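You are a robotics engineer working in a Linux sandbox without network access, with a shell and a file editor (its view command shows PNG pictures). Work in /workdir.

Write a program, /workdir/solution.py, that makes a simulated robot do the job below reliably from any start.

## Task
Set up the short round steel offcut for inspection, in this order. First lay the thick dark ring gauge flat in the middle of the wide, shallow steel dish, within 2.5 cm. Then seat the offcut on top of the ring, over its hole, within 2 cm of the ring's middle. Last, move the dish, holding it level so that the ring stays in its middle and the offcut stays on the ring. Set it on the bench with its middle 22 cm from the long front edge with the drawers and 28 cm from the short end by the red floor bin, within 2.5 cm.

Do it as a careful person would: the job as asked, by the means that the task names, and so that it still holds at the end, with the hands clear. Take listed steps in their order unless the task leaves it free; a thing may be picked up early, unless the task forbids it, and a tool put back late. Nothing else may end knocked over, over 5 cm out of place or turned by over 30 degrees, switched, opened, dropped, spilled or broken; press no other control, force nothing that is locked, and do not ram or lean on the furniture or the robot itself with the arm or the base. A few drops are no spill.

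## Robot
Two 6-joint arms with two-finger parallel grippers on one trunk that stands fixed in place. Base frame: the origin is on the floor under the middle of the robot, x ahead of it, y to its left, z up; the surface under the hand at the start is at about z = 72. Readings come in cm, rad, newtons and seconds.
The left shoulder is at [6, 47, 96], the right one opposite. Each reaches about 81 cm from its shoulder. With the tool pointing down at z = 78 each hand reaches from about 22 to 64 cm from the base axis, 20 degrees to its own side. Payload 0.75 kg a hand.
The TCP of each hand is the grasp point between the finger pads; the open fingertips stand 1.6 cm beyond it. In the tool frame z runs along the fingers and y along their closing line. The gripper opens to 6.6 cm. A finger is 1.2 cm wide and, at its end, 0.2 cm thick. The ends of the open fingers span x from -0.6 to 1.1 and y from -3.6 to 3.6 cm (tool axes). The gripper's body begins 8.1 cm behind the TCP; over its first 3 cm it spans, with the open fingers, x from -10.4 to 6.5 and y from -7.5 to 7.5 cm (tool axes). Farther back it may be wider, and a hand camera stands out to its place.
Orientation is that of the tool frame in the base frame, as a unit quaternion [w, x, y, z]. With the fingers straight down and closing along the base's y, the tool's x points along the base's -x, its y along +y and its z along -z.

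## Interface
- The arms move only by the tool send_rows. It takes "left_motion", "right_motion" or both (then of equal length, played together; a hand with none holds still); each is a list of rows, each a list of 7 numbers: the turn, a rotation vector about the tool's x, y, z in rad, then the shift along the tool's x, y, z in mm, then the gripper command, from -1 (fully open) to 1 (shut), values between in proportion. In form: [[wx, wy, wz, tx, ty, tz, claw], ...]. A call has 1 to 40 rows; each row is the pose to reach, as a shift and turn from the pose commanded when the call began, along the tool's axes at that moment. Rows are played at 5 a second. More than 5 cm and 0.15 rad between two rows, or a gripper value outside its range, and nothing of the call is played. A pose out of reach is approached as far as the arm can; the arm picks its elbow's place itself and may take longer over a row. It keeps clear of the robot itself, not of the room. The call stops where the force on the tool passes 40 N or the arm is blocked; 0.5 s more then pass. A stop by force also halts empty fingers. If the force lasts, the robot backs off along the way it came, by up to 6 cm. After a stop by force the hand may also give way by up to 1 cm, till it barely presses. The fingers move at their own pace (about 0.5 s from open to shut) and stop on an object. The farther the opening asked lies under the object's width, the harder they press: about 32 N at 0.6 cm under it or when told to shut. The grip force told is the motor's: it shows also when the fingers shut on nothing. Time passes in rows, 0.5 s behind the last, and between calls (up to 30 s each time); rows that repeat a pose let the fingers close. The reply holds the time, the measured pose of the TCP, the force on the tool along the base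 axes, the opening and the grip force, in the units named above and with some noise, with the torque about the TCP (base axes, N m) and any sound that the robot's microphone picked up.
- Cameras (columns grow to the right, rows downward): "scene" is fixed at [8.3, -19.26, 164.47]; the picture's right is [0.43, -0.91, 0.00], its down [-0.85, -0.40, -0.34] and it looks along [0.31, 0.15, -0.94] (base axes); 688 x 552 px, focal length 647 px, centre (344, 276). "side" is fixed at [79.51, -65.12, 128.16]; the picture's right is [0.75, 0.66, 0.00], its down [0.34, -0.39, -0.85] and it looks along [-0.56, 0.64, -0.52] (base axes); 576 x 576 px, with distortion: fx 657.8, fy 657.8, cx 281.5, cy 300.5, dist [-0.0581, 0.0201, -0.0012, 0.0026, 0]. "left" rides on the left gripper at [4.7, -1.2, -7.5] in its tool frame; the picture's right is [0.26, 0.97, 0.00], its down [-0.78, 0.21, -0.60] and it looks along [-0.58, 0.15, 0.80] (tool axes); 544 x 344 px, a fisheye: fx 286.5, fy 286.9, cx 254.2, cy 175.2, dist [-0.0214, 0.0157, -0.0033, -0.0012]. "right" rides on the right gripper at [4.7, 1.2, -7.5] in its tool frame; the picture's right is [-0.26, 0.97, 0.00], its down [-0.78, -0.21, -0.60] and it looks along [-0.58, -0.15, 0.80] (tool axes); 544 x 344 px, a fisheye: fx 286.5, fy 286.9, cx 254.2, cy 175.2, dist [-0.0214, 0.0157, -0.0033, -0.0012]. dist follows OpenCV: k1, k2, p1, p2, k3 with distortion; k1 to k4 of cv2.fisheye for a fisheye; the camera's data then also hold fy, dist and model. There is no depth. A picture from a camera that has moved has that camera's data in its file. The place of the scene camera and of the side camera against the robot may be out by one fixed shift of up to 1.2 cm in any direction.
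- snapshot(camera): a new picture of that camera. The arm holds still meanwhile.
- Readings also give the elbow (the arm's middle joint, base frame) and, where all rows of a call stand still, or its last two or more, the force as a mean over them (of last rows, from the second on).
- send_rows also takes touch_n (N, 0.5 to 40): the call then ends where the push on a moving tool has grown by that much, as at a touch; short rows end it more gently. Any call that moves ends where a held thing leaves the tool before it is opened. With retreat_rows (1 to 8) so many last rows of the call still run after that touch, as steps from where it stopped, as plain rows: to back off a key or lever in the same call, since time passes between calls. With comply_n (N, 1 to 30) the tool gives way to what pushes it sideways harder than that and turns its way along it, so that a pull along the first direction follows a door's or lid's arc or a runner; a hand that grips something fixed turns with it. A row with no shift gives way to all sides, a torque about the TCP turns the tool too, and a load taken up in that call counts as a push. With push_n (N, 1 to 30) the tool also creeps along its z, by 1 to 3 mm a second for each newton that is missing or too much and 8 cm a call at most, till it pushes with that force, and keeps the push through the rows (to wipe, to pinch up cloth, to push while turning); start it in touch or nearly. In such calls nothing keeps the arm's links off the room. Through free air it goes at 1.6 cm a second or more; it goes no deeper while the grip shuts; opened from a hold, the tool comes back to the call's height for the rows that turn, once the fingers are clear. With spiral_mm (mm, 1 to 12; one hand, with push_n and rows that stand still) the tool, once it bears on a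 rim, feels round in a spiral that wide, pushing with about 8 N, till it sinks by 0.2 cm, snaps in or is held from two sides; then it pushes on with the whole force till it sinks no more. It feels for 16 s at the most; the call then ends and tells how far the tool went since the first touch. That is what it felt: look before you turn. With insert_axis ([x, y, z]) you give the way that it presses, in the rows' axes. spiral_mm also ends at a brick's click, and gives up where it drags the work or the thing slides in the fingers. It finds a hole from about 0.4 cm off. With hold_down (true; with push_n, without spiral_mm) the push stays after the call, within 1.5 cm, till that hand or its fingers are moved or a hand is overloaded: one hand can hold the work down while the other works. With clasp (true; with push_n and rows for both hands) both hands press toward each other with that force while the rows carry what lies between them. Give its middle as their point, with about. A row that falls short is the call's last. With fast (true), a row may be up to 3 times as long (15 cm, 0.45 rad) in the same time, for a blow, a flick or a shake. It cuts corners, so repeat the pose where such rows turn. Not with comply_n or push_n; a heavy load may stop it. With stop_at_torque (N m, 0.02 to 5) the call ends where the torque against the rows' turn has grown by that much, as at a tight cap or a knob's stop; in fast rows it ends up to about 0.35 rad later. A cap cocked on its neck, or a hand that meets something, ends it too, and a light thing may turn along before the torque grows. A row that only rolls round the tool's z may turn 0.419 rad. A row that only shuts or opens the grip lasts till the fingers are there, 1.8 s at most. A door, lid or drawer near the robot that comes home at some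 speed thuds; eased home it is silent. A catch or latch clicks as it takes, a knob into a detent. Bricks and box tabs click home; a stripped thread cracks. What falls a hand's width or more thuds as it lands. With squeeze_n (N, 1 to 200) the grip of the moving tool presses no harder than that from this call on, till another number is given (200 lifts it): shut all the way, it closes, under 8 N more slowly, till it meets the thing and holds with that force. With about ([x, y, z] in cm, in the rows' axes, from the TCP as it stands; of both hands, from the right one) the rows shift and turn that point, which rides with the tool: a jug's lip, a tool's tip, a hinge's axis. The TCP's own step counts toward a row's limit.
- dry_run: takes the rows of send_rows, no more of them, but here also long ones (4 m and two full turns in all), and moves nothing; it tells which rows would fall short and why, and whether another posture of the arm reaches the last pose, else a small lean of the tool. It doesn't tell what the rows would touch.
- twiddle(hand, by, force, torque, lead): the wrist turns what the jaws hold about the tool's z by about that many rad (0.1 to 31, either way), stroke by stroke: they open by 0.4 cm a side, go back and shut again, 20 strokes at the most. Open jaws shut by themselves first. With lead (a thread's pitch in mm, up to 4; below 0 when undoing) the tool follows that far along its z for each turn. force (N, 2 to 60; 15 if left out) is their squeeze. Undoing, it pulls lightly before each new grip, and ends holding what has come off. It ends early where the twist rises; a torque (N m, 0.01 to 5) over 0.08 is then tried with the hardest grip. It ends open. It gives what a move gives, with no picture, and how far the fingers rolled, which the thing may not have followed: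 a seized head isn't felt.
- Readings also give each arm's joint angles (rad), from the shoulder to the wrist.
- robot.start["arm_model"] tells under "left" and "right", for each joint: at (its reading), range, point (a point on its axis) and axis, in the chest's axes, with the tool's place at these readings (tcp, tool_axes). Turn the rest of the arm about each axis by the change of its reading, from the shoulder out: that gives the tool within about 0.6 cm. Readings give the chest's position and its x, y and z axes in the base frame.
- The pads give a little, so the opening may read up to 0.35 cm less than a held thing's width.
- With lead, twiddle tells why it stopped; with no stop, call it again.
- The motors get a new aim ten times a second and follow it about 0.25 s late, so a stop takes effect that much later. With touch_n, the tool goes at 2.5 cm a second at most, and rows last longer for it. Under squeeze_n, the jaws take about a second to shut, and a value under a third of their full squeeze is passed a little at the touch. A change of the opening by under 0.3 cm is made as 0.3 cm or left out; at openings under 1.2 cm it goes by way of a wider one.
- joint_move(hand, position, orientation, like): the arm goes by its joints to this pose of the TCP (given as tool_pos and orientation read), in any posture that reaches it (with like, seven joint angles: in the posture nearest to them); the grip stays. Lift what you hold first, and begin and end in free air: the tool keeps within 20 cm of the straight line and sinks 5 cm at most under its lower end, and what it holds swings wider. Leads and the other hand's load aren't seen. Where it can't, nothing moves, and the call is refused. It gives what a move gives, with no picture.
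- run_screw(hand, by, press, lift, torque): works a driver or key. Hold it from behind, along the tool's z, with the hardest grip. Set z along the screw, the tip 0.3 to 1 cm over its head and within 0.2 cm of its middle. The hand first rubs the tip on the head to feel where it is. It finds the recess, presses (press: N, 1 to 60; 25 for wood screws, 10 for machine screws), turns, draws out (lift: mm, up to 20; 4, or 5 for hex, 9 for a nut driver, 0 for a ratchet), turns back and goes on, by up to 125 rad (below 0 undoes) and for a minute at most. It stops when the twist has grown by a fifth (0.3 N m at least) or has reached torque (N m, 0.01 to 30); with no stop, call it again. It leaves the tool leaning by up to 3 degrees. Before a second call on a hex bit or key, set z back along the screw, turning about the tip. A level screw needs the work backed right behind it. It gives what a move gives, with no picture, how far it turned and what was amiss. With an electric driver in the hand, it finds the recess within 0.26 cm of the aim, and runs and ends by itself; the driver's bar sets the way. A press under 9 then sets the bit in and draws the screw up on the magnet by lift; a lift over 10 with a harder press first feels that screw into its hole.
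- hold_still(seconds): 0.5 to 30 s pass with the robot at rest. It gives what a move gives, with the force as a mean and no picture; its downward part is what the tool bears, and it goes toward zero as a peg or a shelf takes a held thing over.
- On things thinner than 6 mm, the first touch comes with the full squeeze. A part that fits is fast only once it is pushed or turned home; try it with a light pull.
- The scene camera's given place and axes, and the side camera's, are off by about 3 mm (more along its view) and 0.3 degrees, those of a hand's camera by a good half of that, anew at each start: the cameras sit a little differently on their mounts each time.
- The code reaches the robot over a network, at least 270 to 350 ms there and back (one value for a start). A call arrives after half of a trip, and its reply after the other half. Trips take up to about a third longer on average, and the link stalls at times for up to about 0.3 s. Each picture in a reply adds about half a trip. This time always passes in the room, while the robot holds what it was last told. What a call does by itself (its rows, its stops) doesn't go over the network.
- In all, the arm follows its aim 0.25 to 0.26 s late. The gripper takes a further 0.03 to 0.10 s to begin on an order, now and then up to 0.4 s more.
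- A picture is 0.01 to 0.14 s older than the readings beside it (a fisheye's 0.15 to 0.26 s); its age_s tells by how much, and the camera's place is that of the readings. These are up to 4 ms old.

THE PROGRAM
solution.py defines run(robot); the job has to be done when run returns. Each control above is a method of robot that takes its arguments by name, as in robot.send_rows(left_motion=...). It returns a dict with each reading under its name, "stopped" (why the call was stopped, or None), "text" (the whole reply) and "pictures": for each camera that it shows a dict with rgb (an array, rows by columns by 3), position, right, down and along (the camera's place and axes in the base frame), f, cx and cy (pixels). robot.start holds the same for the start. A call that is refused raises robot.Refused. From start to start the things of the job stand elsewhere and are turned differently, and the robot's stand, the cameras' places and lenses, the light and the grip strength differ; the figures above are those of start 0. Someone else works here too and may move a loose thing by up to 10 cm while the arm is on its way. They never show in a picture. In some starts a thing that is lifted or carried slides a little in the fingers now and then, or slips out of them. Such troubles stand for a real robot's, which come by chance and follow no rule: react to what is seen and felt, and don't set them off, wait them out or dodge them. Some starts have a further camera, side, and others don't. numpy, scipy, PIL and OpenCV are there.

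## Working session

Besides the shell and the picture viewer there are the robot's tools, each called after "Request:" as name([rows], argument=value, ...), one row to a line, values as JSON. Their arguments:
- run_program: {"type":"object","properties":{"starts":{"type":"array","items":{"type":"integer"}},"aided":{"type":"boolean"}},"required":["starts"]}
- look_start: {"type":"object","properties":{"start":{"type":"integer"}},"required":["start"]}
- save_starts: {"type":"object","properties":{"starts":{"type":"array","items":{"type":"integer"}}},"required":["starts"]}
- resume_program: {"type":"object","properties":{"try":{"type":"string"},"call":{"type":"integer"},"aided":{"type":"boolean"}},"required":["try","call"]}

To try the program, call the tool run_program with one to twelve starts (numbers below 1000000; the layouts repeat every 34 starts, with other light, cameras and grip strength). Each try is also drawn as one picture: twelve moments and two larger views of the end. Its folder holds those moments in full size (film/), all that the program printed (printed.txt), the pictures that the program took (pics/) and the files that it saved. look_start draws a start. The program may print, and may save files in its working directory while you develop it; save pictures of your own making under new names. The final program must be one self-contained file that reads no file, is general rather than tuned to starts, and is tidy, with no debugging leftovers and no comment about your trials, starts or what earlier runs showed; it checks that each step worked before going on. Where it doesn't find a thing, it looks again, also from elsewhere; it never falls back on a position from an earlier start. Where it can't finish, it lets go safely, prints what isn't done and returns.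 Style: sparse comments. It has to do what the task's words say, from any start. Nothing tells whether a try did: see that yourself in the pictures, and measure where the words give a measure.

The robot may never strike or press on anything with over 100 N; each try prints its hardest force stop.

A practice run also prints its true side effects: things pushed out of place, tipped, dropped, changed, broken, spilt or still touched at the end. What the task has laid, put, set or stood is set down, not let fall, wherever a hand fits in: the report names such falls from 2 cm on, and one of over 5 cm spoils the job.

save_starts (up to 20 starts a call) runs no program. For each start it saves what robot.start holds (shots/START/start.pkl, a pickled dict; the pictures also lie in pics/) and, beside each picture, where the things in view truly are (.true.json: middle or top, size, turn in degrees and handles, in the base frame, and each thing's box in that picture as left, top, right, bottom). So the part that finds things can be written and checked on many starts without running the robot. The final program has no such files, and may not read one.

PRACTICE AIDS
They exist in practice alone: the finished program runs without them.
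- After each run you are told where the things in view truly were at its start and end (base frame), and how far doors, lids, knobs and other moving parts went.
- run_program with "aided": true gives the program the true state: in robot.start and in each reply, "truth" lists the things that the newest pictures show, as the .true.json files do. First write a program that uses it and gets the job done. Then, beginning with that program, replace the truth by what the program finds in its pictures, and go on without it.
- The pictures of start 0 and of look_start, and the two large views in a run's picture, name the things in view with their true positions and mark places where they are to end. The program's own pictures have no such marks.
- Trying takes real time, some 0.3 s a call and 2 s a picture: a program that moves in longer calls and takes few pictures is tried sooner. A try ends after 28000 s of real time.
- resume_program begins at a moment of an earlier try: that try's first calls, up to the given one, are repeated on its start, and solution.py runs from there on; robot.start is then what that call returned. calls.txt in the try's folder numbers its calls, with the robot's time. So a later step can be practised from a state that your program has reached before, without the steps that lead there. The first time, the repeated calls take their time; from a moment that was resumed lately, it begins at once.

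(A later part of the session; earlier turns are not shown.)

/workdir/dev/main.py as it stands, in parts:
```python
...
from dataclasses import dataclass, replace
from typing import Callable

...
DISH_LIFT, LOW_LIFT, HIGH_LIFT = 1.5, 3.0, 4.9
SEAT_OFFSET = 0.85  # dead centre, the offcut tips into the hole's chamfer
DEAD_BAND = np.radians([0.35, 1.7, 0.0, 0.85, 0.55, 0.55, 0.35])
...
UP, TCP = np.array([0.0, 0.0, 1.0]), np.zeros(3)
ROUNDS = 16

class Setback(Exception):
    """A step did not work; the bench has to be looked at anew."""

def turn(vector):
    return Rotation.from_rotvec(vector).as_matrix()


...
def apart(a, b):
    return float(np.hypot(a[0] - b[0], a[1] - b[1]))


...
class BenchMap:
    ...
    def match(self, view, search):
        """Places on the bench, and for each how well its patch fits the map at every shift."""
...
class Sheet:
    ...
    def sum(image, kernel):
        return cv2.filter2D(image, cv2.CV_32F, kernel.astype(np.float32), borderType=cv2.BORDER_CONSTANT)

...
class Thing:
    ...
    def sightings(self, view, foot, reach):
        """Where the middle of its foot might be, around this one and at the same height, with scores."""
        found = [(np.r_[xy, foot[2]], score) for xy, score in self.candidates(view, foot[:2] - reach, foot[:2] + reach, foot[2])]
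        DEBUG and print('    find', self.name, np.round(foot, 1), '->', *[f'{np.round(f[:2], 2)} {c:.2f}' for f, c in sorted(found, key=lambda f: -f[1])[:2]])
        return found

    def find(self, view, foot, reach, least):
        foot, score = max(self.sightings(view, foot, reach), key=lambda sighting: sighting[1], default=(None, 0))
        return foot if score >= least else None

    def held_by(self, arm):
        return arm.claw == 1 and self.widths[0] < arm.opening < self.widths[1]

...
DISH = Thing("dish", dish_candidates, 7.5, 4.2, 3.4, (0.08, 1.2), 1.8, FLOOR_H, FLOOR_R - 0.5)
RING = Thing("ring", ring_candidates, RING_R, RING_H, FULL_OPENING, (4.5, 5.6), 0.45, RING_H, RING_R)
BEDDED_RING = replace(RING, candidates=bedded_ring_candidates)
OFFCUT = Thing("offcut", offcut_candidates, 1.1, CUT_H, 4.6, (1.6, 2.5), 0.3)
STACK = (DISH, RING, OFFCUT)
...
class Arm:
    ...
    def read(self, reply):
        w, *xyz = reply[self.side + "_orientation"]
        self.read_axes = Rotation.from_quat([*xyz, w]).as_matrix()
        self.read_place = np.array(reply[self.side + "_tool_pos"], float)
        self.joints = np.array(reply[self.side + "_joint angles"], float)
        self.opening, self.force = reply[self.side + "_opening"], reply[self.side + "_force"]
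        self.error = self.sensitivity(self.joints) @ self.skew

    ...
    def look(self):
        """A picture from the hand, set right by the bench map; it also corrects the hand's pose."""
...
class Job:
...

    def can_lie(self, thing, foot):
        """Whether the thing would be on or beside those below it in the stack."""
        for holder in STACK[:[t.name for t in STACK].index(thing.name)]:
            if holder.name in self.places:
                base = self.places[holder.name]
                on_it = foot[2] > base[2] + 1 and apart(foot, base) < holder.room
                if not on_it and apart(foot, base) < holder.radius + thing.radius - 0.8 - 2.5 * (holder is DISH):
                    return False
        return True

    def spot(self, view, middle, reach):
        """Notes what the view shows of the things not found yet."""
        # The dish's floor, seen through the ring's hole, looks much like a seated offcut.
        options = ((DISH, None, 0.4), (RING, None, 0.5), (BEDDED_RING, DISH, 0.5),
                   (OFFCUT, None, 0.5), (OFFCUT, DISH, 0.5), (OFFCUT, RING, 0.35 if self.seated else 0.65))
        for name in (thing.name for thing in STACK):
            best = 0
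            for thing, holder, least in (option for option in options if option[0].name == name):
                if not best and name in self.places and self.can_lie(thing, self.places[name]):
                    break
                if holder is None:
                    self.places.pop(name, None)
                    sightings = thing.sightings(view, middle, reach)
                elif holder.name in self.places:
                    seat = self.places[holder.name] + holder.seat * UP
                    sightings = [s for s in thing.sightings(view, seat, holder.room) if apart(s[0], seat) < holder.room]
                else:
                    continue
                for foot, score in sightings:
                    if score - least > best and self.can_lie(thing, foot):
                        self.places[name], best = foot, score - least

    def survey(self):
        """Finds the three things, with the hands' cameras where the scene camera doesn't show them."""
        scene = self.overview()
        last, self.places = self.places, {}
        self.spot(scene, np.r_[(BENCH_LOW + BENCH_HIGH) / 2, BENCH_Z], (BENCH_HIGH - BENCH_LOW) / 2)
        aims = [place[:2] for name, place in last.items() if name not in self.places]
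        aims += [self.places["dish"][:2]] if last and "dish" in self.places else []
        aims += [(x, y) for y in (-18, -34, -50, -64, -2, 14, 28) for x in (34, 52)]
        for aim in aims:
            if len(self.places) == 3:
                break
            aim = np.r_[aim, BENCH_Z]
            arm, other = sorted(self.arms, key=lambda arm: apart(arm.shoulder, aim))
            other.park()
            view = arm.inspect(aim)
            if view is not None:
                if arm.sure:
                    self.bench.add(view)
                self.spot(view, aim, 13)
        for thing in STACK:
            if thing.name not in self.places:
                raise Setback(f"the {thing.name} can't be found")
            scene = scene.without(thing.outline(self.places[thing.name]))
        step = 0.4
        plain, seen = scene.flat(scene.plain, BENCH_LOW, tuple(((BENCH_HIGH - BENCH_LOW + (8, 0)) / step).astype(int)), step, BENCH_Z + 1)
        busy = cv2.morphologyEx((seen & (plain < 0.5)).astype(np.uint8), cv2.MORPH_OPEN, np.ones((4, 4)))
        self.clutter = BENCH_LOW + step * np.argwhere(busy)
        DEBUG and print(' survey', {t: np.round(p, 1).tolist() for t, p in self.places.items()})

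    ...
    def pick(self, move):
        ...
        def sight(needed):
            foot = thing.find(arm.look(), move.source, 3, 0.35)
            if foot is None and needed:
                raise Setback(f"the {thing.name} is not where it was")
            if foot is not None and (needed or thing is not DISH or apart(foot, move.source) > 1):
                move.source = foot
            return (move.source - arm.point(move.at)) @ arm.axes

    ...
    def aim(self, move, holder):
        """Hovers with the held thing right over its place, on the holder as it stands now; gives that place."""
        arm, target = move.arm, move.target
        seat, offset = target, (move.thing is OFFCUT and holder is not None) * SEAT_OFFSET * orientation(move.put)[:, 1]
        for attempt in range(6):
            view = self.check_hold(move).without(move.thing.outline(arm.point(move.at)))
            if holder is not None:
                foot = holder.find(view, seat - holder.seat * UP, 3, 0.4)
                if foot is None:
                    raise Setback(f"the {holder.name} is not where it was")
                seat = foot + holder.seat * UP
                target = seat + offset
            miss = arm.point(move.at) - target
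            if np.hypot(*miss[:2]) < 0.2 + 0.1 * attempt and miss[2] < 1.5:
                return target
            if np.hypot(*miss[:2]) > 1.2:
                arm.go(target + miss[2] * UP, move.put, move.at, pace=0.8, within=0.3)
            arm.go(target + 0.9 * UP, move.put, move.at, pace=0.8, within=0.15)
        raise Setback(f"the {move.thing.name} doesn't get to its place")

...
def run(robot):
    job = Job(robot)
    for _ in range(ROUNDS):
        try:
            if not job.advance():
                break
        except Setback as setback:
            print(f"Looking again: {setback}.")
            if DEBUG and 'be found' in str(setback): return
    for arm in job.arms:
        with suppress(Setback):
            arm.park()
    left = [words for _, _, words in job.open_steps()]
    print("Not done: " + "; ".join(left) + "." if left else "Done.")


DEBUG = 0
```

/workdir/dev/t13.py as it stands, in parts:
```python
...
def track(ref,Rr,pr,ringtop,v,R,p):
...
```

```bash
cd /workdir/runs; ls | tail -20; grep -n "route\|find\|Looking\|down\|slid" 017_start16/dbg.txt | cut -c1-150 | sed -n 1,90p
```

```text
015_start4
015_start5
016_start10
016_start4
016_start5
016_start6
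016_start8
016_start9
017_start11
017_start12
017_start15
017_start16
017_start17
017_start18
017_start19
017_start20
017_start21
017_start22
017_start23
017_start27
29:    find dish [ 41.  -17.5  72. ] -> [ 41.05 -37.7 ] 0.96
30:    find ring [ 41.  -17.5  72. ] -> [ 25.51 -11.91] 0.95 [ 63.95 -25.12] 0.37
31:    find ring [ 41.  -37.7  73.4] -> [ 44.68 -41.13] 0.20 [ 45.32 -40.66] 0.17
32:    find offcut [ 41.  -17.5  72. ] -> [30.29 -4.57] 0.95 [ 36.07 -44.09] 0.30
33:    find offcut [ 41.  -37.7  73.4] -> [ 36.25 -43.48] 0.30 [ 37.2  -32.69] 0.12
34:    find offcut [ 25.5 -11.9  74.4] -> [ 24.15 -12.03] 0.17 [ 24.48 -12.93] 0.13
36:route right ring [ 26. -12.  72.] [ 41. -38.  73.] [[1, -10, 0], [15, -10, 0]] 1.0
42:    find ring [ 25.5 -11.9  72. ] -> [ 25.52 -11.94] 0.72 [ 24.08 -12.17] 0.18
48:    find ring [ 25.5 -11.9  72. ] -> [ 25.46 -11.91] 0.82 [ 26.72 -11.88] 0.12
54:    find ring [ 25.5 -11.9  72. ] -> [ 25.52 -11.93] 0.79 [ 23.8  -11.33] 0.10
62:    find ring [ 25.6 -11.7  75.1] -> [ 25.55 -11.79] 0.68 [ 26.31 -12.6 ] 0.04
63:  slid [ 0.01 -0.11  0.  ] 5.04
71:    find ring [ 41.4 -37.4  77.1] -> [ 41.34 -37.43] 0.77 [ 42.21 -38.15] 0.17
72:  slid [0.06 0.02 0.01] 5.03
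73:    find dish [ 41.  -37.7  72. ] -> [ 41.01 -37.74] 1.00
79:    find ring [ 40.8 -37.6  74.4] -> [ 40.78 -37.61] 0.79 [ 41.57 -38.7 ] 0.18
80:  slid [-0.02 -0.   -0.  ] 5.03
81:    find dish [ 41.  -37.7  72. ] -> [ 41.2  -37.78] 0.46
87:    find ring [ 41.  -38.   74.3] -> [ 41.01 -38.04] 0.80 [ 41.83 -37.83] 0.23
88:  slid [ 0.03 -0.    0.01] 5.03
89:    find dish [ 41.2 -37.8  72. ] -> [ 40.51 -34.88] 0.44
95:    find ring [ 40.5 -35.   74.4] -> [ 40.56 -34.97] 0.72 [ 41.55 -36.01] 0.27
96:  slid [-0.04  0.03 -0.01] 5.03
97:    find dish [ 40.5 -34.9  72. ] -> [ 41.03 -37.73] 0.85
105:    find ring [ 41.3 -37.7  74.5] -> [ 41.24 -37.71] 0.83 [ 41.97 -38.62] 0.13
106:  slid [ 0.08 -0.02  0.01] 5.03
107:    find dish [ 41.  -37.7  72. ] -> [ 40.58 -34.89] 0.45
114:    find ring [ 40.4 -35.1  74.3] -> [ 40.41 -35.04] 0.67 [ 41.57 -35.94] 0.28
115:  slid [-0.06  0.02 -0.01] 5.03
116:    find dish [ 40.6 -34.9  72. ] -> [ 41.02 -37.74] 0.83
124:    find ring [ 40.9 -37.9  77. ] -> [ 40.92 -37.92] 0.75 [ 41.71 -38.59] 0.08
125:  slid [-0.02  0.   -0.  ] 5.03
129:  down [0.11 0.41 0.61]
130:  down [0.13 0.43 0.61]
131:  down [0.14 0.46 0.58]
139:Looking again: the ring doesn't get to its place.
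143:    find dish [ 41.  -17.5  72. ] -> [ 41.03 -37.76] 0.95
144:    find ring [ 41.  -17.5  72. ] -> [ 25.63 -11.65] 0.94 [ 23.04 -40.61] 0.34
145:    find ring [ 41.  -37.8  73.4] -> [ 44.65 -41.21] 0.17 [ 45.79 -38.94] 0.16
146:    find offcut [ 41.  -17.5  72. ] -> [30.29 -4.58] 0.95 [ 33.45 -30.28] 0.34
147:    find offcut [ 41.  -37.8  73.4] -> [ 36.21 -43.34] 0.24 [ 37.21 -32.69] 0.12
148:    find offcut [ 25.6 -11.6  74.4] -> [ 24.21 -11.66] 0.15 [ 27.65 -11.91] 0.12
150:route right ring [ 26. -12.  72.] [ 41. -38.  73.] [[1, -10, 0], [15, -10, 0]] 1.1
156:    find ring [ 25.6 -11.6  72. ] -> [ 25.65 -11.7 ] 0.74 [ 24.01 -10.96] 0.14
162:    find ring [ 25.6 -11.7  72. ] -> [ 25.61 -11.7 ] 0.79 [ 23.94 -11.42] 0.12
168:    find ring [ 25.6 -11.7  72. ] -> [ 25.6  -11.68] 0.74 [ 23.84 -11.38] 0.13
176:    find ring [ 25.4 -11.8  75. ] -> [ 25.41 -11.93] 0.56 [ 26.19 -10.57] 0.15
177:  slid [ 0.01 -0.14  0.  ] 5.01
186:    find ring [ 41.3 -37.7  77. ] -> [ 41.18 -37.76] 0.61 [ 42.38 -38.51] 0.21
187:  slid [0.09 0.02 0.02] 5.01
188:    find dish [ 41.  -37.8  72. ] -> [ 41.   -37.73] 0.99
194:    find ring [ 41.1 -37.8  74.4] -> [ 40.94 -37.8 ] 0.72 [ 41.9  -37.61] 0.23
195:  slid [0.15 0.07 0.03] 5.01
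196:    find dish [ 41.  -37.7  72. ] -> [ 40.33 -34.87] 0.47
201:    find ring [ 40.2 -34.9  74.4] -> [ 40.27 -34.83] 0.61 [ 40.91 -35.29] 0.19
202:  slid [-0.07  0.   -0.01] 5.01
203:    find dish [ 40.3 -34.9  72. ] -> [ 41.01 -37.7 ] 0.83
211:    find ring [ 41.1 -37.7  74.5] -> [ 41.01 -37.65] 0.75 [ 41.89 -37.33] 0.19
212:  slid [0.03 0.02 0.01] 5.01
213:    find dish [ 41.  -37.7  72. ] -> [ 40.41 -34.87] 0.48
220:    find ring [ 40.5 -34.9  74.5] -> [ 40.48 -34.89] 0.69 [ 41.61 -35.73] 0.25
221:  slid [ 0.02 -0.02  0.  ] 5.01
222:    find dish [ 40.4 -34.9  72. ] -> [ 41.   -37.71] 0.86
229:    find ring [ 41.  -37.7  74.3] -> [ 40.99 -37.66] 0.72 [ 42.   -37.62] 0.22
230:  slid [0.02 0.   0.  ] 5.01
231:    find dish [ 41.  -37.7  72. ] -> [ 40.24 -34.86] 0.42
239:    find ring [ 40.4 -34.7  77. ] -> [ 40.39 -34.64] 0.67 [ 41.51 -35.64] 0.10
240:  slid [-0.03  0.02 -0.01] 5.01
244:  down [0.15 0.52 0.95]
245:  down [0.17 0.55 0.94]
246:  down [0.18 0.58 0.94]
254:Looking again: the ring doesn't get to its place.
259:    find dish [ 41.  -17.5  72. ] -> [ 41.04 -37.71] 0.95
260:    find ring [ 41.  -17.5  72. ] -> [ 25.96 -11.21] 0.95 [ 63.47 -25.08] 0.39
261:    find ring [ 41.  -37.7  73.4] -> [ 44.77 -41.01] 0.21 [ 39.62 -42.19] 0.15
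262:    find offcut [ 41.  -17.5  72. ] -> [30.28 -4.57] 0.95 [ 36.04 -44.05] 0.26
263:    find offcut [ 41.  -37.7  73.4] -> [ 36.2  -43.42] 0.26 [ 37.21 -32.68] 0.13
264:    find offcut [ 26.  -11.2  74.4] -> [ 24.65 -11.49] 0.16 [26.32 -9.46] 0.12
266:route right ring [ 26. -11.  72.] [ 41. -38.  73.] [[1, -10, 0], [15, -10, 0]] 0.9
272:    find ring [ 26.  -11.2  72. ] -> [ 25.98 -11.25] 0.77 [ 27.41 -10.83] 0.14
277:    find ring [ 26.  -11.3  72. ] -> [ 25.92 -11.25] 0.83 [ 27.18 -10.35] 0.13
283:    find ring [ 25.9 -11.2  72. ] -> [ 25.9  -11.22] 0.74 [ 24.07 -10.64] 0.11
291:    find ring [ 25.7 -11.2  74.9] -> [ 25.83 -11.25] 0.51 [ 26.46 -12.37] 0.13
292:  slid [-0.09 -0.1  -0.02] 5.03
300:    find ring [ 41.  -37.6  77.2] -> [ 40.96 -37.63] 0.61 [ 42.12 -38.31] 0.24
301:  slid [ 0.1  -0.05  0.02] 5.03
302:    find dish [ 41.  -37.7  72. ] -> [ 41.01 -37.67] 1.02
308:    find ring [ 41.1 -37.5  74.4] -> [ 41.14 -37.52] 0.75 [ 41.72 -37.26] 0.21
309:  slid [-0.01  0.01 -0.  ] 5.03
310:    find dish [ 41.  -37.7  72. ] -> [ 40.58 -36.04] 0.49
```

```bash
cd /workdir/runs; sed -n 120,140p 017_start16/dbg.txt | cut -c1-220; echo; sed -n 238,256p 017_start16/dbg.txt | cut -c1-220; grep -h "  down" 01[67]_*/dbg.txt | awk '{gsub(/[\[\]]/,""); print $4}' | sort -n | uniq -c | awk '{printf "%s:%s ", $2, $1}'
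```

```text
  go right [ 41.  -37.8  76.9] [ 15. -10.  -0.] miss [-0.08 -0.1   0.06] [-0.4 -0.4 -0.1]
  [56 right] {'gauge': ([40.0, -38.3, 78.0], 3)}
    reg 64 46 [-4.6 -2.3  6.7] [ 0.82  0.35 -0.08] 
    news [ 0.1 -0.2 -0. ] [-0.04  0.01  0.05]
    find ring [ 40.9 -37.9  77. ] -> [ 40.92 -37.92] 0.75 [ 41.71 -38.59] 0.08
  slid [-0.02  0.   -0.  ] 5.03
  go right [ 25.5 -11.9  76.9] [  1. -10.   0.] miss [ 0.21 -0.26  0.02] [ 0.4  1.3 -0.5]
  go right [ 25.5 -11.9  76.9] [  1. -10.   0.] miss [ 0.09 -0.07 -0.03] [-0.3 -0.  -0.3]
  go right [ 25.5 -11.9  72.1] [  1. -10.  -0.] miss [0.09 0.37 0.5 ] [0.1 0.3 0.7]
  down [0.11 0.41 0.61]
  down [0.13 0.43 0.61]
  down [0.14 0.46 0.58]
  [63 right] {'gauge': ([24.6, -12.1, 73.2], 0)}
    reg 42 21 [-2.2 -4.1  6.9] [ 0.65  0.51 -0.59] 
    news [-0.2  0.4  0. ] [-0.1  -0.2  -0.26]
  go right [ 26.9 -11.5  81. ] [  1. -10.   0.] miss [-0.02 -0.48 -0.55] [-0.4 -0.4 -0.9]
  [66 right] 
    reg 138 100 [-2.7 -4.8  6. ] [ 0.85  0.57 -0.67] 
    news [ 0.1 -0.1 -0.1] [-0.05  0.07 -0.11]
Looking again: the ring doesn't get to its place.
  go right [ 28.  -11.9  87. ] [  0. -10.  -0.] miss [-0.01 -0.07  0.18] [-0.3  0.  -0.3]

    news [0.1 0.4 0. ] [ 0.03 -0.04 -0.  ]
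    find ring [ 40.4 -34.7  77. ] -> [ 40.39 -34.64] 0.67 [ 41.51 -35.64] 0.10
  slid [-0.03  0.02 -0.01] 5.01
  go right [ 25.6 -11.7  76.9] [  1. -10.   0.] miss [ 0.23 -0.53 -0.21] [-0.1  1.  -0.8]
  go right [ 25.6 -11.7  76.9] [  1. -10.   0.] miss [-0.06 -0.07  0.08] [ 0.2 -0.4 -0.1]
  go right [ 25.6 -11.7  72.1] [  1. -10.  -0.] miss [0.11 0.53 0.83] [0.1 0.5 0.7]
  down [0.15 0.52 0.95]
  down [0.17 0.55 0.94]
  down [0.18 0.58 0.94]
  [118 right] {'gauge': ([24.9, -11.7, 73.2], 0)}
    reg 47 27 [-2.2 -4.4  6.9] [ 0.58  0.54 -0.61] 
    news [0.1 0.  0.2] [-0.09 -0.11 -0.23]
  go right [ 27.3 -11.2  81. ] [  1. -10.   0.] miss [ 0.01 -0.44  0.28] [-0.5  0.2 -0.4]
  [121 right] 
    reg 155 116 [-2.8 -4.9  5.9] [ 0.81  0.57 -0.68] 
    news [ 0.1  0.  -0.1] [-0.03  0.02 -0.1 ]
Looking again: the ring doesn't get to its place.
  go right [ 28.3 -11.6  87. ] [  1. -10.   0.] miss [-0.08  0.13  0.03] [-0.1 -0.1 -0. ]
  go right [ 36. -61.  96.] [-25.   0.   0.] miss [-0.07  0.13 -1.2 ] [ 0.4 -1.6  1.8]
-0.34:1 -0.32:1 -0.25:1 -0.22:1 -0.19:1 -0.17:1 -0.15:1 -0.14:1 -0.13:4 -0.12:4 -0.11:1 -0.1:1 -0.09:2 -0.08:3 -0.07:1 -0.06:2 -0.05:2 -0.04:4 -0.03:2 -0.02:1 -0.01:2 -0.:1 0.:1 0.02:2 0.03:1 0.06:2 0.07:1 0.08:1 0.11:1 0.13:2 0.15:1 0.16:1 0.17:1 0.19:1 0.24:1 0.33:1 0.38:2 0.39:1 0.44:2 0.45:1 0.49:1 0.51:1 0.54:1 0.56:1 0.57:3 0.58:2 0.61:2 0.65:1 0.68:2 0.69:1 0.72:1 0.78:1 0.94:2 0.95:1 1.07:1 1.12:1 1.13:1 
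```

```bash
cd /workdir/runs; cat > ../dev/aimstat.py <<'E'
import glob,re,sys
for f in sorted(sum((glob.glob(f'/workdir/runs/{p}_*/dbg.txt') for p in sys.argv[1:]),[])):
    L=open(f).read().split('\n'); out=[]; 
    for i,l in enumerate(L):
        if l.startswith('route'): out.append('|'+l.split()[2])
        if l.startswith('  slid') and L[i+1].startswith('    find'):
            m=re.match(r'\s*find (\w+) \[(.*?)\] -> \[(.*?)\] ([\d.]+)',L[i+1])
            if m:
                a=list(map(float,m[2].split())); b=list(map(float,m[3].split()))
                out.append('%s(%.1f)'%(m[4],((a[0]-b[0])**2+(a[1]-b[1])**2)**.5))
    print(f.split('/')[-2],*out)
E
python3 ../dev/aimstat.py 016 017
```

```text
016_start10 |ring |ring |ring 0.79(0.2) 0.60(0.4) 0.61(0.4) |offcut 0.85(0.1) 0.79(0.1) |dish |dish
016_start4 |ring |ring 0.65(0.5) 0.64(0.1) |offcut 0.80(0.3) 0.83(0.1) |dish |dish
016_start5 |ring 0.83(0.2) 0.92(0.2) 0.87(0.1) |offcut 0.67(0.1) 0.71(0.0) |dish
016_start6 |ring 0.83(0.5) 0.87(0.2) |offcut 0.77(0.2) 0.62(0.1) |dish
016_start8 |ring |ring 0.84(0.3) 0.74(0.2) |offcut 0.79(0.0) 0.80(0.1) |dish |dish
016_start9 |ring 0.79(0.5) 0.87(0.3) 0.87(0.1) |offcut 0.73(0.1) 0.71(0.0) |dish
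017_start11 |ring 0.79(0.2) 0.64(0.0) |offcut 0.79(0.2) 0.76(0.0) |dish
017_start12 |ring 0.77(0.2) 0.91(0.1) |offcut 0.72(0.1) 0.79(0.1) |dish
017_start15 |ring 0.79(0.1) 0.73(0.2) |offcut 0.86(0.2) 0.78(0.0) |dish |dish
017_start16 |ring 1.00(0.0) 0.46(0.2) 0.44(3.0) 0.85(2.9) 0.45(2.8) 0.83(2.9) |ring 0.99(0.1) 0.47(2.9) 0.83(2.9) 0.48(2.9) 0.86(2.9) 0.42(2.9) |ring 1.02(0.0) 0.49(1.7) 0.86(1.8) 0.45(0.1) |offcut 0.78(0.1) 0.71(0.1) |dish |offcut 0.82(0.1) 0.78(0.0) |dish |dish
017_start17 |ring |ring 0.82(0.1) 0.83(0.1) 0.78(0.2) |offcut 0.84(0.1) |dish
017_start18 |ring |ring 0.71(0.3) 0.83(0.0) |offcut 0.78(0.1) 0.72(0.1) |dish
017_start19 |ring |ring 0.83(0.3) 0.89(0.1) 0.89(0.1) |offcut 0.81(0.1) 0.70(0.1) |dish
017_start20 |ring 0.79(0.4) 0.85(0.0) 0.86(0.1) |offcut 0.75(0.3) 0.63(0.0) |dish
017_start21 |ring |ring 0.80(0.1) 0.67(0.1) 0.81(0.4) |offcut 0.84(0.1) 0.75(0.1) |dish
017_start22 |ring 0.69(0.2) 0.78(0.1) |offcut 0.81(0.2) 0.70(0.1) |dish |dish
017_start23 |ring |ring 0.78(0.2) 0.90(0.1) |offcut 0.73(0.1) 0.75(0.0) |dish |dish
017_start27 |ring |ring |ring 0.84(0.2) 0.85(0.2) 0.80(0.3) 0.88(0.4) |offcut 0.66(0.1) 0.70(0.1) |dish
```

```bash
cd /workdir/runs; awk 'NR>370' 017_start16/dbg.txt | grep -v "reg \|news" | cut -c1-200 | sed -n 1,150p
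```

```text
  [175 right] {'offcut': ([29.4, -5.1, 75.9], 1)}
    find offcut [30.2 -4.6 75. ] -> [30.41 -4.62] 0.31 [30.25 -4.17] 0.04
  slid [-0.08 -0.24  0.  ] 2.07
  go right [ 37.4 -26.4  75. ] [30.  0.  0.] miss [0.04 0.13 0.06] [-0.2  0.2  0.7]
  go right [ 37.4 -26.4  76.9] [20.  0.  0.] miss [-0.23  0.07  0.06] [ 0.5 -0.  -0.1]
  go right [ 41.3 -38.   76.9] [14.  0.  0.] miss [-0.1   0.13  0.22] [-0.  -0.1  0.6]
  [179 right] {'offcut': ([40.3, -38.2, 78.0], 1)}
    find offcut [ 41.3 -37.9  77.2] -> [ 41.21 -37.86] 0.47 [ 42.03 -37.42] 0.14
  slid [0.08 0.06 0.  ] 2.07
    find ring [ 41.3 -38.   73.4] -> [ 41.19 -38.05] 0.78 [ 39.15 -35.92] 0.21
  go right [ 41.  -37.2  76.8] [14.  0.  0.] miss [0.27 0.02 0.14] [-0.3  0.5  0.2]
  go right [ 41.  -37.2  76.8] [14.  0.  0.] miss [-0.22  0.02 -0.1 ] [-0.2 -0.3 -0.1]
  [182 right] {'offcut': ([39.8, -37.5, 77.4], 0)}
    find offcut [ 40.8 -37.2  76.7] -> [ 40.72 -37.17] 0.55 [ 41.04 -37.51] 0.09
  slid [ 0.03  0.06 -0.  ] 2.07
    find ring [ 41.2 -38.1  73.4] -> [ 41.14 -38.03] 0.71 [ 40.73 -38.03] 0.34
  go right [ 40.9 -37.2  76. ] [14. -0. -0.] miss [ 0.22 -0.19 -0.11] [0.3 0.2 0. ]
  down [ 0.38 -0.14 -0.15]
  [185 right] {'offcut': ([40.4, -37.7, 76.5], 0)}
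  go right [ 41.6 -37.1  81. ] [14.  1. -0.] miss [-0.45 -0.22 -0.31] [ 0.  -1.1 -0.2]
  [188 right] {'offcut': ([40.5, -37.6, 76.5], 0)}
  go right [ 41.2 -37.2  87. ] [14. -0. -0.] miss [ 0.02 -0.1   0.01] [0.3 0.1 0.3]
  go right [ 36. -61.  96.] [-25.   0.   0.] miss [-0.31  0.39 -0.26] [-0.5 -0.6  1.3]
  [191 scene] 
    find dish [ 41.  -17.5  72. ] -> [ 41.04 -37.7 ] 0.98
    find ring [ 41.  -17.5  72. ] -> [ 41.22 -38.54] 0.46 [ 63.85 -26.34] 0.31
    find ring [ 41.  -37.7  73.4] -> [ 41.31 -38.01] 0.78 [ 41.51 -36.89] 0.54
    find offcut [ 41.  -17.5  72. ] -> [ 41.29 -38.6 ] 0.61 [ 33.4  -30.36] 0.26
    find offcut [ 41.  -37.7  73.4] -> [ 41.37 -38.08] 0.60 [ 37.33 -32.71] 0.11
    find offcut [ 41.3 -38.   75.9] -> [ 41.52 -37.23] 0.58 [ 40.64 -36.22] 0.07
 survey {'dish': [41.0, -37.7, 72.0], 'ring': [41.3, -38.0, 73.4], 'offcut': [41.5, -37.2, 75.9]}
route right dish [ 41. -38.  72.] [42.  8. 72.] [[-15, 0, 18], [-18, 0, 18]] 5.2
  go right [ 38.4 -47.6  87. ] [-15.   0.  18.] miss [ 0.08 -0.1   0.01] [ 0.   0.4 -0.5]
  go right [ 41.  -37.7  72. ] [-15.   0.  18.] miss [ 0.07 -0.14  0.11] [-0.1  0.1  0. ]
  [194 right] 
    find dish [ 41.  -37.7  72. ] -> [ 40.92 -37.75] 0.98
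  go right [ 40.9 -37.7  72. ] [-15.   0.  18.] miss [0.   0.19 0.05] [ 0.2 -0.   0.3]
  go right [ 40.9 -37.7  72. ] [-15.   0.  18.] miss [-0.06 -0.26 -0.26] [-0.4  0.1 -0.5]
  [197 right] 
    find dish [ 40.9 -37.7  72. ] -> [ 41.12 -37.86] 0.59
  go right [ 41.1 -37.9  72. ] [-15.   0.  18.] miss [-0.13  0.14 -0.02] [-0.1 -0.1 -0.1]
  go right [ 41.1 -37.9  72. ] [-15.   0.  18.] miss [-0.05  0.05  0.01] [ 0.2 -0.4  0.3]
  [200 right] 
    find dish [ 41.1 -37.9  72. ] -> [ 40.98 -37.85] 0.54
  off [-0.03 -0.01 -0.01]
  gripped dish 0.27
  [202 right] {'gauge': ([40.4, -38.6, 74.6], 1), 'dish': ([40.2, -38.3, 74.1], 1), 'offcut': ([40.5, -38.2, 76.5], 1)}
  go right [ 41.1 -37.6  75. ] [-15.   0.  22.] miss [-0.41 -0.26 -0.66] [-0.5 -0.8 -0.7]
  go right [ 41.1 -37.6  75. ] [-15.   0.  22.] miss [-0.23  0.15 -0.36] [ 0.3 -0.6  0. ]
  [205 right] {'gauge': ([40.3, -38.7, 76.1], 5), 'dish': ([40.1, -38.4, 75.6], 5), 'offcut': ([40.5, -38.0, 78.0], 5)}
    droop [11.  0.  1.] 0.56 613 0.39
  go right [ 41.1 -37.6  75. ] [-15.   0.  29.] miss [ 0.09 -0.19  0.15] [-0.2  0.3  0. ]
  [207 right] {'gauge': ([40.4, -38.9, 77.8], 2), 'dish': ([40.3, -38.5, 77.3], 2), 'offcut': ([40.6, -38.4, 79.7], 2)}
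    droop [12.  0.  1.] 0.6 613 0.39
  go right [ 41.3 -26.3  75. ] [-16.   0.  30.] miss [ 0.14 -0.42 -0.13] [-0.2  0.3 -0.9]
  go right [ 41.3 -26.3  75. ] [-16.   0.  30.] miss [-0.06  0.18  0.06] [-0.1 -0.2  0.1]
  [210 right] {'gauge': ([40.8, -26.3, 76.9], 0), 'dish': ([40.4, -26.7, 76.4], 0), 'offcut': ([41.5, -24.1, 78.8], 0)}
    droop [20.  0. 12.] 0.24 613 0.46
  go right [ 41.2 -26.1  72.1] [-16.  -0.  30.] miss [0.11 0.06 0.39] [0.7 0.5 0.6]
  down [0.15 0.04 0.44]
  down [0.23 0.07 0.44]
  down [0.27 0.1  0.49]
  [215 right] {'gauge': ([41.0, -26.2, 75.0], 5), 'dish': ([40.6, -26.6, 74.4], 5), 'offcut': ([41.6, -24.2, 77.0], 5)}
  go right [ 38.6 -36.1  81. ] [-16.  -0.  30.] miss [-0.08 -0.09  0.24] [ 0.3 -0.1  0.4]
  [218 right] {'gauge': ([41.0, -26.2, 74.6], 0), 'dish': ([40.6, -26.4, 74.1], 0), 'offcut': ([41.6, -24.2, 76.5], 0)}
Looking again: the dish has shifted in the fingers.
  go right [ 37.6 -39.4  87. ] [-16.  -0.  31.] miss [-0.13  0.16  0.03] [-0.2  0.2  0. ]
  go right [ 36. -61.  96.] [-25.   0.   0.] miss [ 0.08 -0.05 -0.11] [-0.2 -0.2  0.7]
  [221 scene] 
    find dish [ 41.  -17.5  72. ] -> [ 41.62 -25.91] 0.91
    find ring [ 41.  -17.5  72. ] -> [ 41.97 -26.03] 0.74 [ 63.37 -25.1 ] 0.31
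    find ring [ 41.6 -25.9  73.4] -> [ 42.04 -25.68] 0.76 [ 42.36 -24.37] 0.39
    find offcut [ 41.  -17.5  72. ] -> [ 42.47 -24.51] 0.52 [ 36.43 -35.16] 0.25
    find offcut [ 41.6 -25.9  73.4] -> [ 42.54 -24.21] 0.53 [ 36.59 -31.27] 0.16
    find offcut [ 42.  -25.7  75.9] -> [ 42.65 -23.74] 0.53 [ 41.51 -24.12] 0.08
 survey {'dish': [41.6, -25.9, 72.0], 'ring': [42.0, -25.7, 73.4], 'offcut': [42.6, -23.7, 75.9]}
route right offcut [ 43. -24.  76.] [ 42. -26.  76.] [[32, 0, 0], [31, 0, 0]] 0.0
  go right [ 42.6 -23.7  87. ] [32.  0.  0.] miss [-0.4  -0.36 -0.5 ] [ 0.2 -0.9 -1.3]
  [223 right] 
    find offcut [ 42.6 -23.7  75.9] -> [ 42.61 -23.76] 0.62 [ 40.63 -24.89] 0.15
  go right [ 42.6 -23.8  75.9] [32.  0.  0.] miss [ 0.17  0.13 -0.11] [0.1 0.2 0.1]
  go right [ 42.6 -23.8  75.9] [32.  0.  0.] miss [-0.18 -0.25 -0.32] [-0.3 -0.7  0. ]
  [226 right] 
    find offcut [ 42.6 -23.8  75.9] -> [ 42.5  -23.76] 0.62 [ 44.12 -25.07] 0.09
  go right [ 42.5 -23.8  75.9] [32.  0.  0.] miss [0.29 0.34 0.43] [0.3 0.8 0.2]
  go right [ 42.5 -23.8  75.9] [32.  0.  0.] miss [0.12 0.01 0.16] [-0.1  0.2 -0.1]
  [229 right] 
    find offcut [ 42.5 -23.8  75.9] -> [ 42.53 -23.78] 0.42 [ 43.56 -24.67] 0.19
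  off [0.1  0.04 0.15]
  gripped offcut 2.07
  go right [ 42.5 -23.9  76.9] [32.  0. -0.] miss [-0.14 -0.21 -0.58] [ 0.  -1.2 -0.2]
  go right [ 42.5 -23.9  76.9] [32.  0. -0.] miss [-0.03  0.08 -0.07] [-0.2  0.7  0.2]
  [233 right] {'offcut': ([41.7, -24.3, 77.5], 0)}
    find offcut [ 42.5 -23.8  76.8] -> [ 42.63 -23.89] 0.41 [ 42.17 -24.82] 0.14
  slid [-0.12 -0.14  0.  ] 2.07
  go right [ 42.  -25.7  76.9] [31.  0.  0.] miss [-0.05  0.07  0.07] [ 0.5  0.1 -0.1]
  [235 right] {'offcut': ([41.1, -26.0, 77.7], 0)}
    find offcut [ 42.  -25.6  77. ] -> [ 42.03 -25.59] 0.52 [ 42.58 -24.83] 0.09
  slid [-0.03  0.02  0.  ] 2.07
    find ring [ 42.  -25.7  73.4] -> [ 41.96 -25.78] 0.82 [ 39.38 -24.23] 0.39
  go right [ 41.5 -25.1  76.8] [31.  0.  0.] miss [0.02 0.04 0.11] [-0.3  0.2  0.2]
  [237 right] {'offcut': ([40.6, -25.4, 77.5], 0)}
    find offcut [ 41.5 -25.   76.8] -> [ 41.5  -25.04] 0.49 [ 42.45 -24.57] 0.10
  slid [ 0.06  0.   -0.  ] 2.07
    find ring [ 42.  -25.8  73.4] -> [ 41.96 -25.79] 0.78 [ 41.53 -25.84] 0.35
  go right [ 41.5 -25.1  76. ] [30.  0.  0.] miss [0.04 0.13 0.43] [-0.1  0.4  0.2]
  down [-0.01  0.11 -0.01]
  [240 right] {'offcut': ([40.6, -25.4, 76.5], 0)}
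  go right [ 41.4 -24.9  81. ] [30.  1.  0.] miss [-0.1  -0.18 -0.26] [ 0.2 -1.  -0.6]
  [243 right] 
  go right [ 41.3 -25.   87. ] [30. -0. -0.] miss [-0.19 -0.2  -0.26] [-0.   0.3  0. ]
  go right [ 36. -61.  96.] [-25.   0.   0.] miss [-0.03  0.42 -0.01] [ 0.1 -0.9  1.4]
  [246 scene] 
    find dish [ 41.  -17.5  72. ] -> [ 41.62 -25.91] 0.92
    find ring [ 41.  -17.5  72. ] -> [ 41.96 -26.13] 0.55 [ 63.87 -25.11] 0.32
    find ring [ 41.6 -25.9  73.4] -> [ 42.02 -25.69] 0.77 [ 42.32 -24.39] 0.41
    find offcut [ 41.  -17.5  72. ] -> [ 41.42 -25.76] 0.71 [ 32.41 -48.03] 0.27
    find offcut [ 41.6 -25.9  73.4] -> [ 41.5  -25.45] 0.70 [ 36.6 -31.3] 0.18
    find offcut [ 42.  -25.7  75.9] -> [ 41.64 -24.94] 0.69 [ 43.11 -24.23] 0.04
 survey {'dish': [41.6, -25.9, 72.0], 'ring': [42.0, -25.7, 73.4], 'offcut': [41.6, -24.9, 75.9]}
route right dish [ 42. -26.  72.] [42.  8. 72.] [[-14, 0, 18], [-18, 0, 18]] 5.3
  go right [ 39.1 -35.8  87. ] [-14.   0.  18.] miss [ 0.14 -0.39 -0.2 ] [-0.1  0.5 -0.5]
  go right [ 41.6 -25.9  72. ] [-14.   0.  18.] miss [ 0.24  0.11 -0.06] [0.  0.2 0.1]
  [249 right] 
    find dish [ 41.6 -25.9  72. ] -> [ 41.5  -25.81] 0.97
  go right [ 41.5 -25.8  72. ] [-14.   0.  18.] miss [-0.1  -0.07  0.12] [-0.1 -0.1 -0.3]
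  go right [ 41.5 -25.8  72. ] [-14.   0.  18.] miss [0.12 0.09 0.06] [0.1 0.2 0. ]
  [252 right] 
    find dish [ 41.5 -25.8  72. ] -> [ 41.63 -25.92] 0.68
  go right [ 41.6 -25.9  72. ] [-14.   0.  18.] miss [ 0.05  0.01 -0.07] [ 0.3 -0.1  0.2]
  [254 right] 
    find dish [ 41.6 -25.9  72. ] -> [ 41.74 -25.93] 0.57
  off [ 0.09 -0.02 -0.03]
  gripped dish 0.25
  [256 right] {'gauge': ([41.0, -26.3, 74.6], 0), 'dish': ([40.6, -26.5, 74.1], 0), 'offcut': ([40.5, -25.5, 76.5], 0)}
  go right [ 41.8 -25.7  75.1] [-14.   0.  22.] miss [-0.92 -0.33 -1.03] [-0.1 -1.5 -1.1]
  go right [ 41.8 -25.7  75.1] [-14.   0.  22.] miss [-0.4  -0.13 -0.65] [ 0.2 -0.9 -0.3]
  [259 right] {'gauge': ([40.6, -26.5, 75.9], 6), 'dish': ([40.2, -26.7, 75.4], 6), 'offcut': ([40.2, -25.5, 77.7], 6)}
    droop [9. 0. 0.] 0.64 666 0.39
  go right [ 41.8 -25.7  75.1] [-14.   0.  27.] miss [-0.28 -0.11 -0.59] [ 0.2 -0.7 -0.5]
  go right [ 41.8 -25.7  75.1] [-14.   0.  27.] miss [-0.24 -0.09 -0.47] [-0.3 -0.8  0. ]
  [262 right] {'gauge': ([40.8, -26.3, 77.0], 1), 'dish': ([40.4, -26.6, 76.5], 1), 'offcut': ([40.3, -25.6, 78.9], 1)}
    droop [9. 0. 0.] 0.61 666 0.39
  go right [ 41.8 -14.6  75. ] [-16.   0.  27.] miss [-0.23 -0.4  -0.42] [ 0.2 -0.1 -0.7]
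  go right [ 41.8 -14.6  75. ] [-16.   0.  27.] miss [ 0.16  0.12 -0.05] [-0.   0.3  0.1]
  [265 right] {'gauge': ([41.1, -14.9, 76.2], 5), 'dish': ([40.7, -15.1, 75.7], 5), 'offcut': ([40.8, -14.0, 78.0], 5)}
    droop [19.  0.  0.] 0.35 666 0.48
  go right [ 42.  -14.5  72.1] [-16.   0.  27.] miss [0.25 0.27 0.67] [0.2 0.4 0.5]
  down [0.25 0.21 0.65]
  down [0.33 0.26 0.72]
```

```bash
cd /workdir/dev; cp main.py main_v3b.py; python3 - <<'E'
s=open('main.py').read()
def rep(a,b):
    global s
    assert s.count(a)==1,(s.count(a),a)
    s=s.replace(a,b)
rep('''    def held_by(self, arm):''','''    def track(self, view, foot):
        """Where it lies now, or None; a faint match counts only close to where it was."""
        found = self.find(view, foot, 3.0, 0.6)
        return self.find(view, foot, 1.0, 0.35) if found is None else found

    def held_by(self, arm):''')
rep("foot = thing.find(arm.look(), move.source, 3, 0.35)","foot = thing.track(arm.look(), move.source)")
rep("foot = holder.find(view, seat - holder.seat * UP, 3, 0.4)","foot = holder.track(view, seat - holder.seat * UP)")
a=s.index("    def can_lie("); b=s.index("    def survey(")
s=s[:a]+'''    def can_lie(self, thing, foot):
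        """Whether the thing would be on or beside each of those that belong under it."""
        for holder in takewhile(lambda other: other.name != thing.name, STACK):
            base = self.places.get(holder.name)
            if base is not None:
                on_it = apart(foot, base) < holder.room and foot[2] > base[2] + 1
                beside = apart(foot, base) > holder.room + thing.radius - 0.8
                if not (on_it or beside):
                    return False
        return True

    def sightings_on(self, holder, thing, view):
        if holder.name not in self.places:
            return []
        seat = self.places[holder.name] + holder.seat * UP
        return [(foot, score) for foot, score in thing.sightings(view, seat, holder.room) if apart(foot, seat) < holder.room]

    def spot(self, view, middle, reach):
        """Notes what the view shows of the things not found yet."""
        # The dish's floor, seen through the ring's hole, looks much like a seated offcut.
        ways = ([(DISH, None, 0.4)],
                [(RING, None, 0.5), (BEDDED_RING, DISH, 0.5)],
                [(OFFCUT, None, 0.5), (OFFCUT, DISH, 0.5), (OFFCUT, RING, 0.35 if self.seated else 0.65)])
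        for thing, options in zip(STACK, ways):
            if thing.name in self.places and self.can_lie(thing, self.places[thing.name]):
                continue
            self.places.pop(thing.name, None)
            best = 0
            for kind, holder, least in options:
                for foot, score in self.sightings_on(holder, kind, view) if holder else kind.sightings(view, middle, reach):
                    if score - least > best and self.can_lie(thing, foot):
                        self.places[thing.name], best = foot, score - least

'''+s[b:]
rep("from typing import Callable","from itertools import takewhile\nfrom typing import Callable")
rep('''def turn(vector):''','''class Missing(Setback):
    """A thing was not found anywhere on the bench."""


def turn(vector):''')
rep('''raise Setback(f"the {thing.name} can't be found")''','''raise Missing(f"the {thing.name} can't be found")''')
rep("ROUNDS = 16","ROUNDS, SEARCHES = 20, 3")
rep('''    job = Job(robot)
    for _ in range(ROUNDS):''','''    job, searches = Job(robot), 0
    for _ in range(ROUNDS):''')
rep('''            print(f"Looking again: {setback}.")
            if DEBUG and 'be found' in str(setback): return
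''','''            print(f"Setback: {setback}.")
            searches += isinstance(setback, Missing)
            if searches == SEARCHES:
                break
''')
rep("SEAT_OFFSET = 0.85","SEAT_OFFSET = 0.8")
open('main.py','w').write(s)
E
sed -i 's/Looking again/Setback/' brief.py; cat brief.py; cat main.py tail.py > ../solution.py; python3 -m py_compile ../solution.py && echo ok
```

```text
import sys,glob,re
for d in sorted(glob.glob(f'/workdir/runs/{sys.argv[1]}_*'),key=lambda d:int(d.split('start')[1])):
    print('==',d.split('/')[-1]); dr=[]
    for l in open(d+'/dbg.txt'):
        if l.startswith('    droop'): w=l.replace('[',' ').replace(']',' ').split(); dr.append('%d/%s'%(float(w[1]),w[4][1:])); continue
        if l.startswith(('route','Look','RESULT','Not','Trace')) :
            if dr: print('     droop',' '.join(dr)); dr=[]
            print('  ',re.sub(r'\s+',' ',l)[:125])
ok
```

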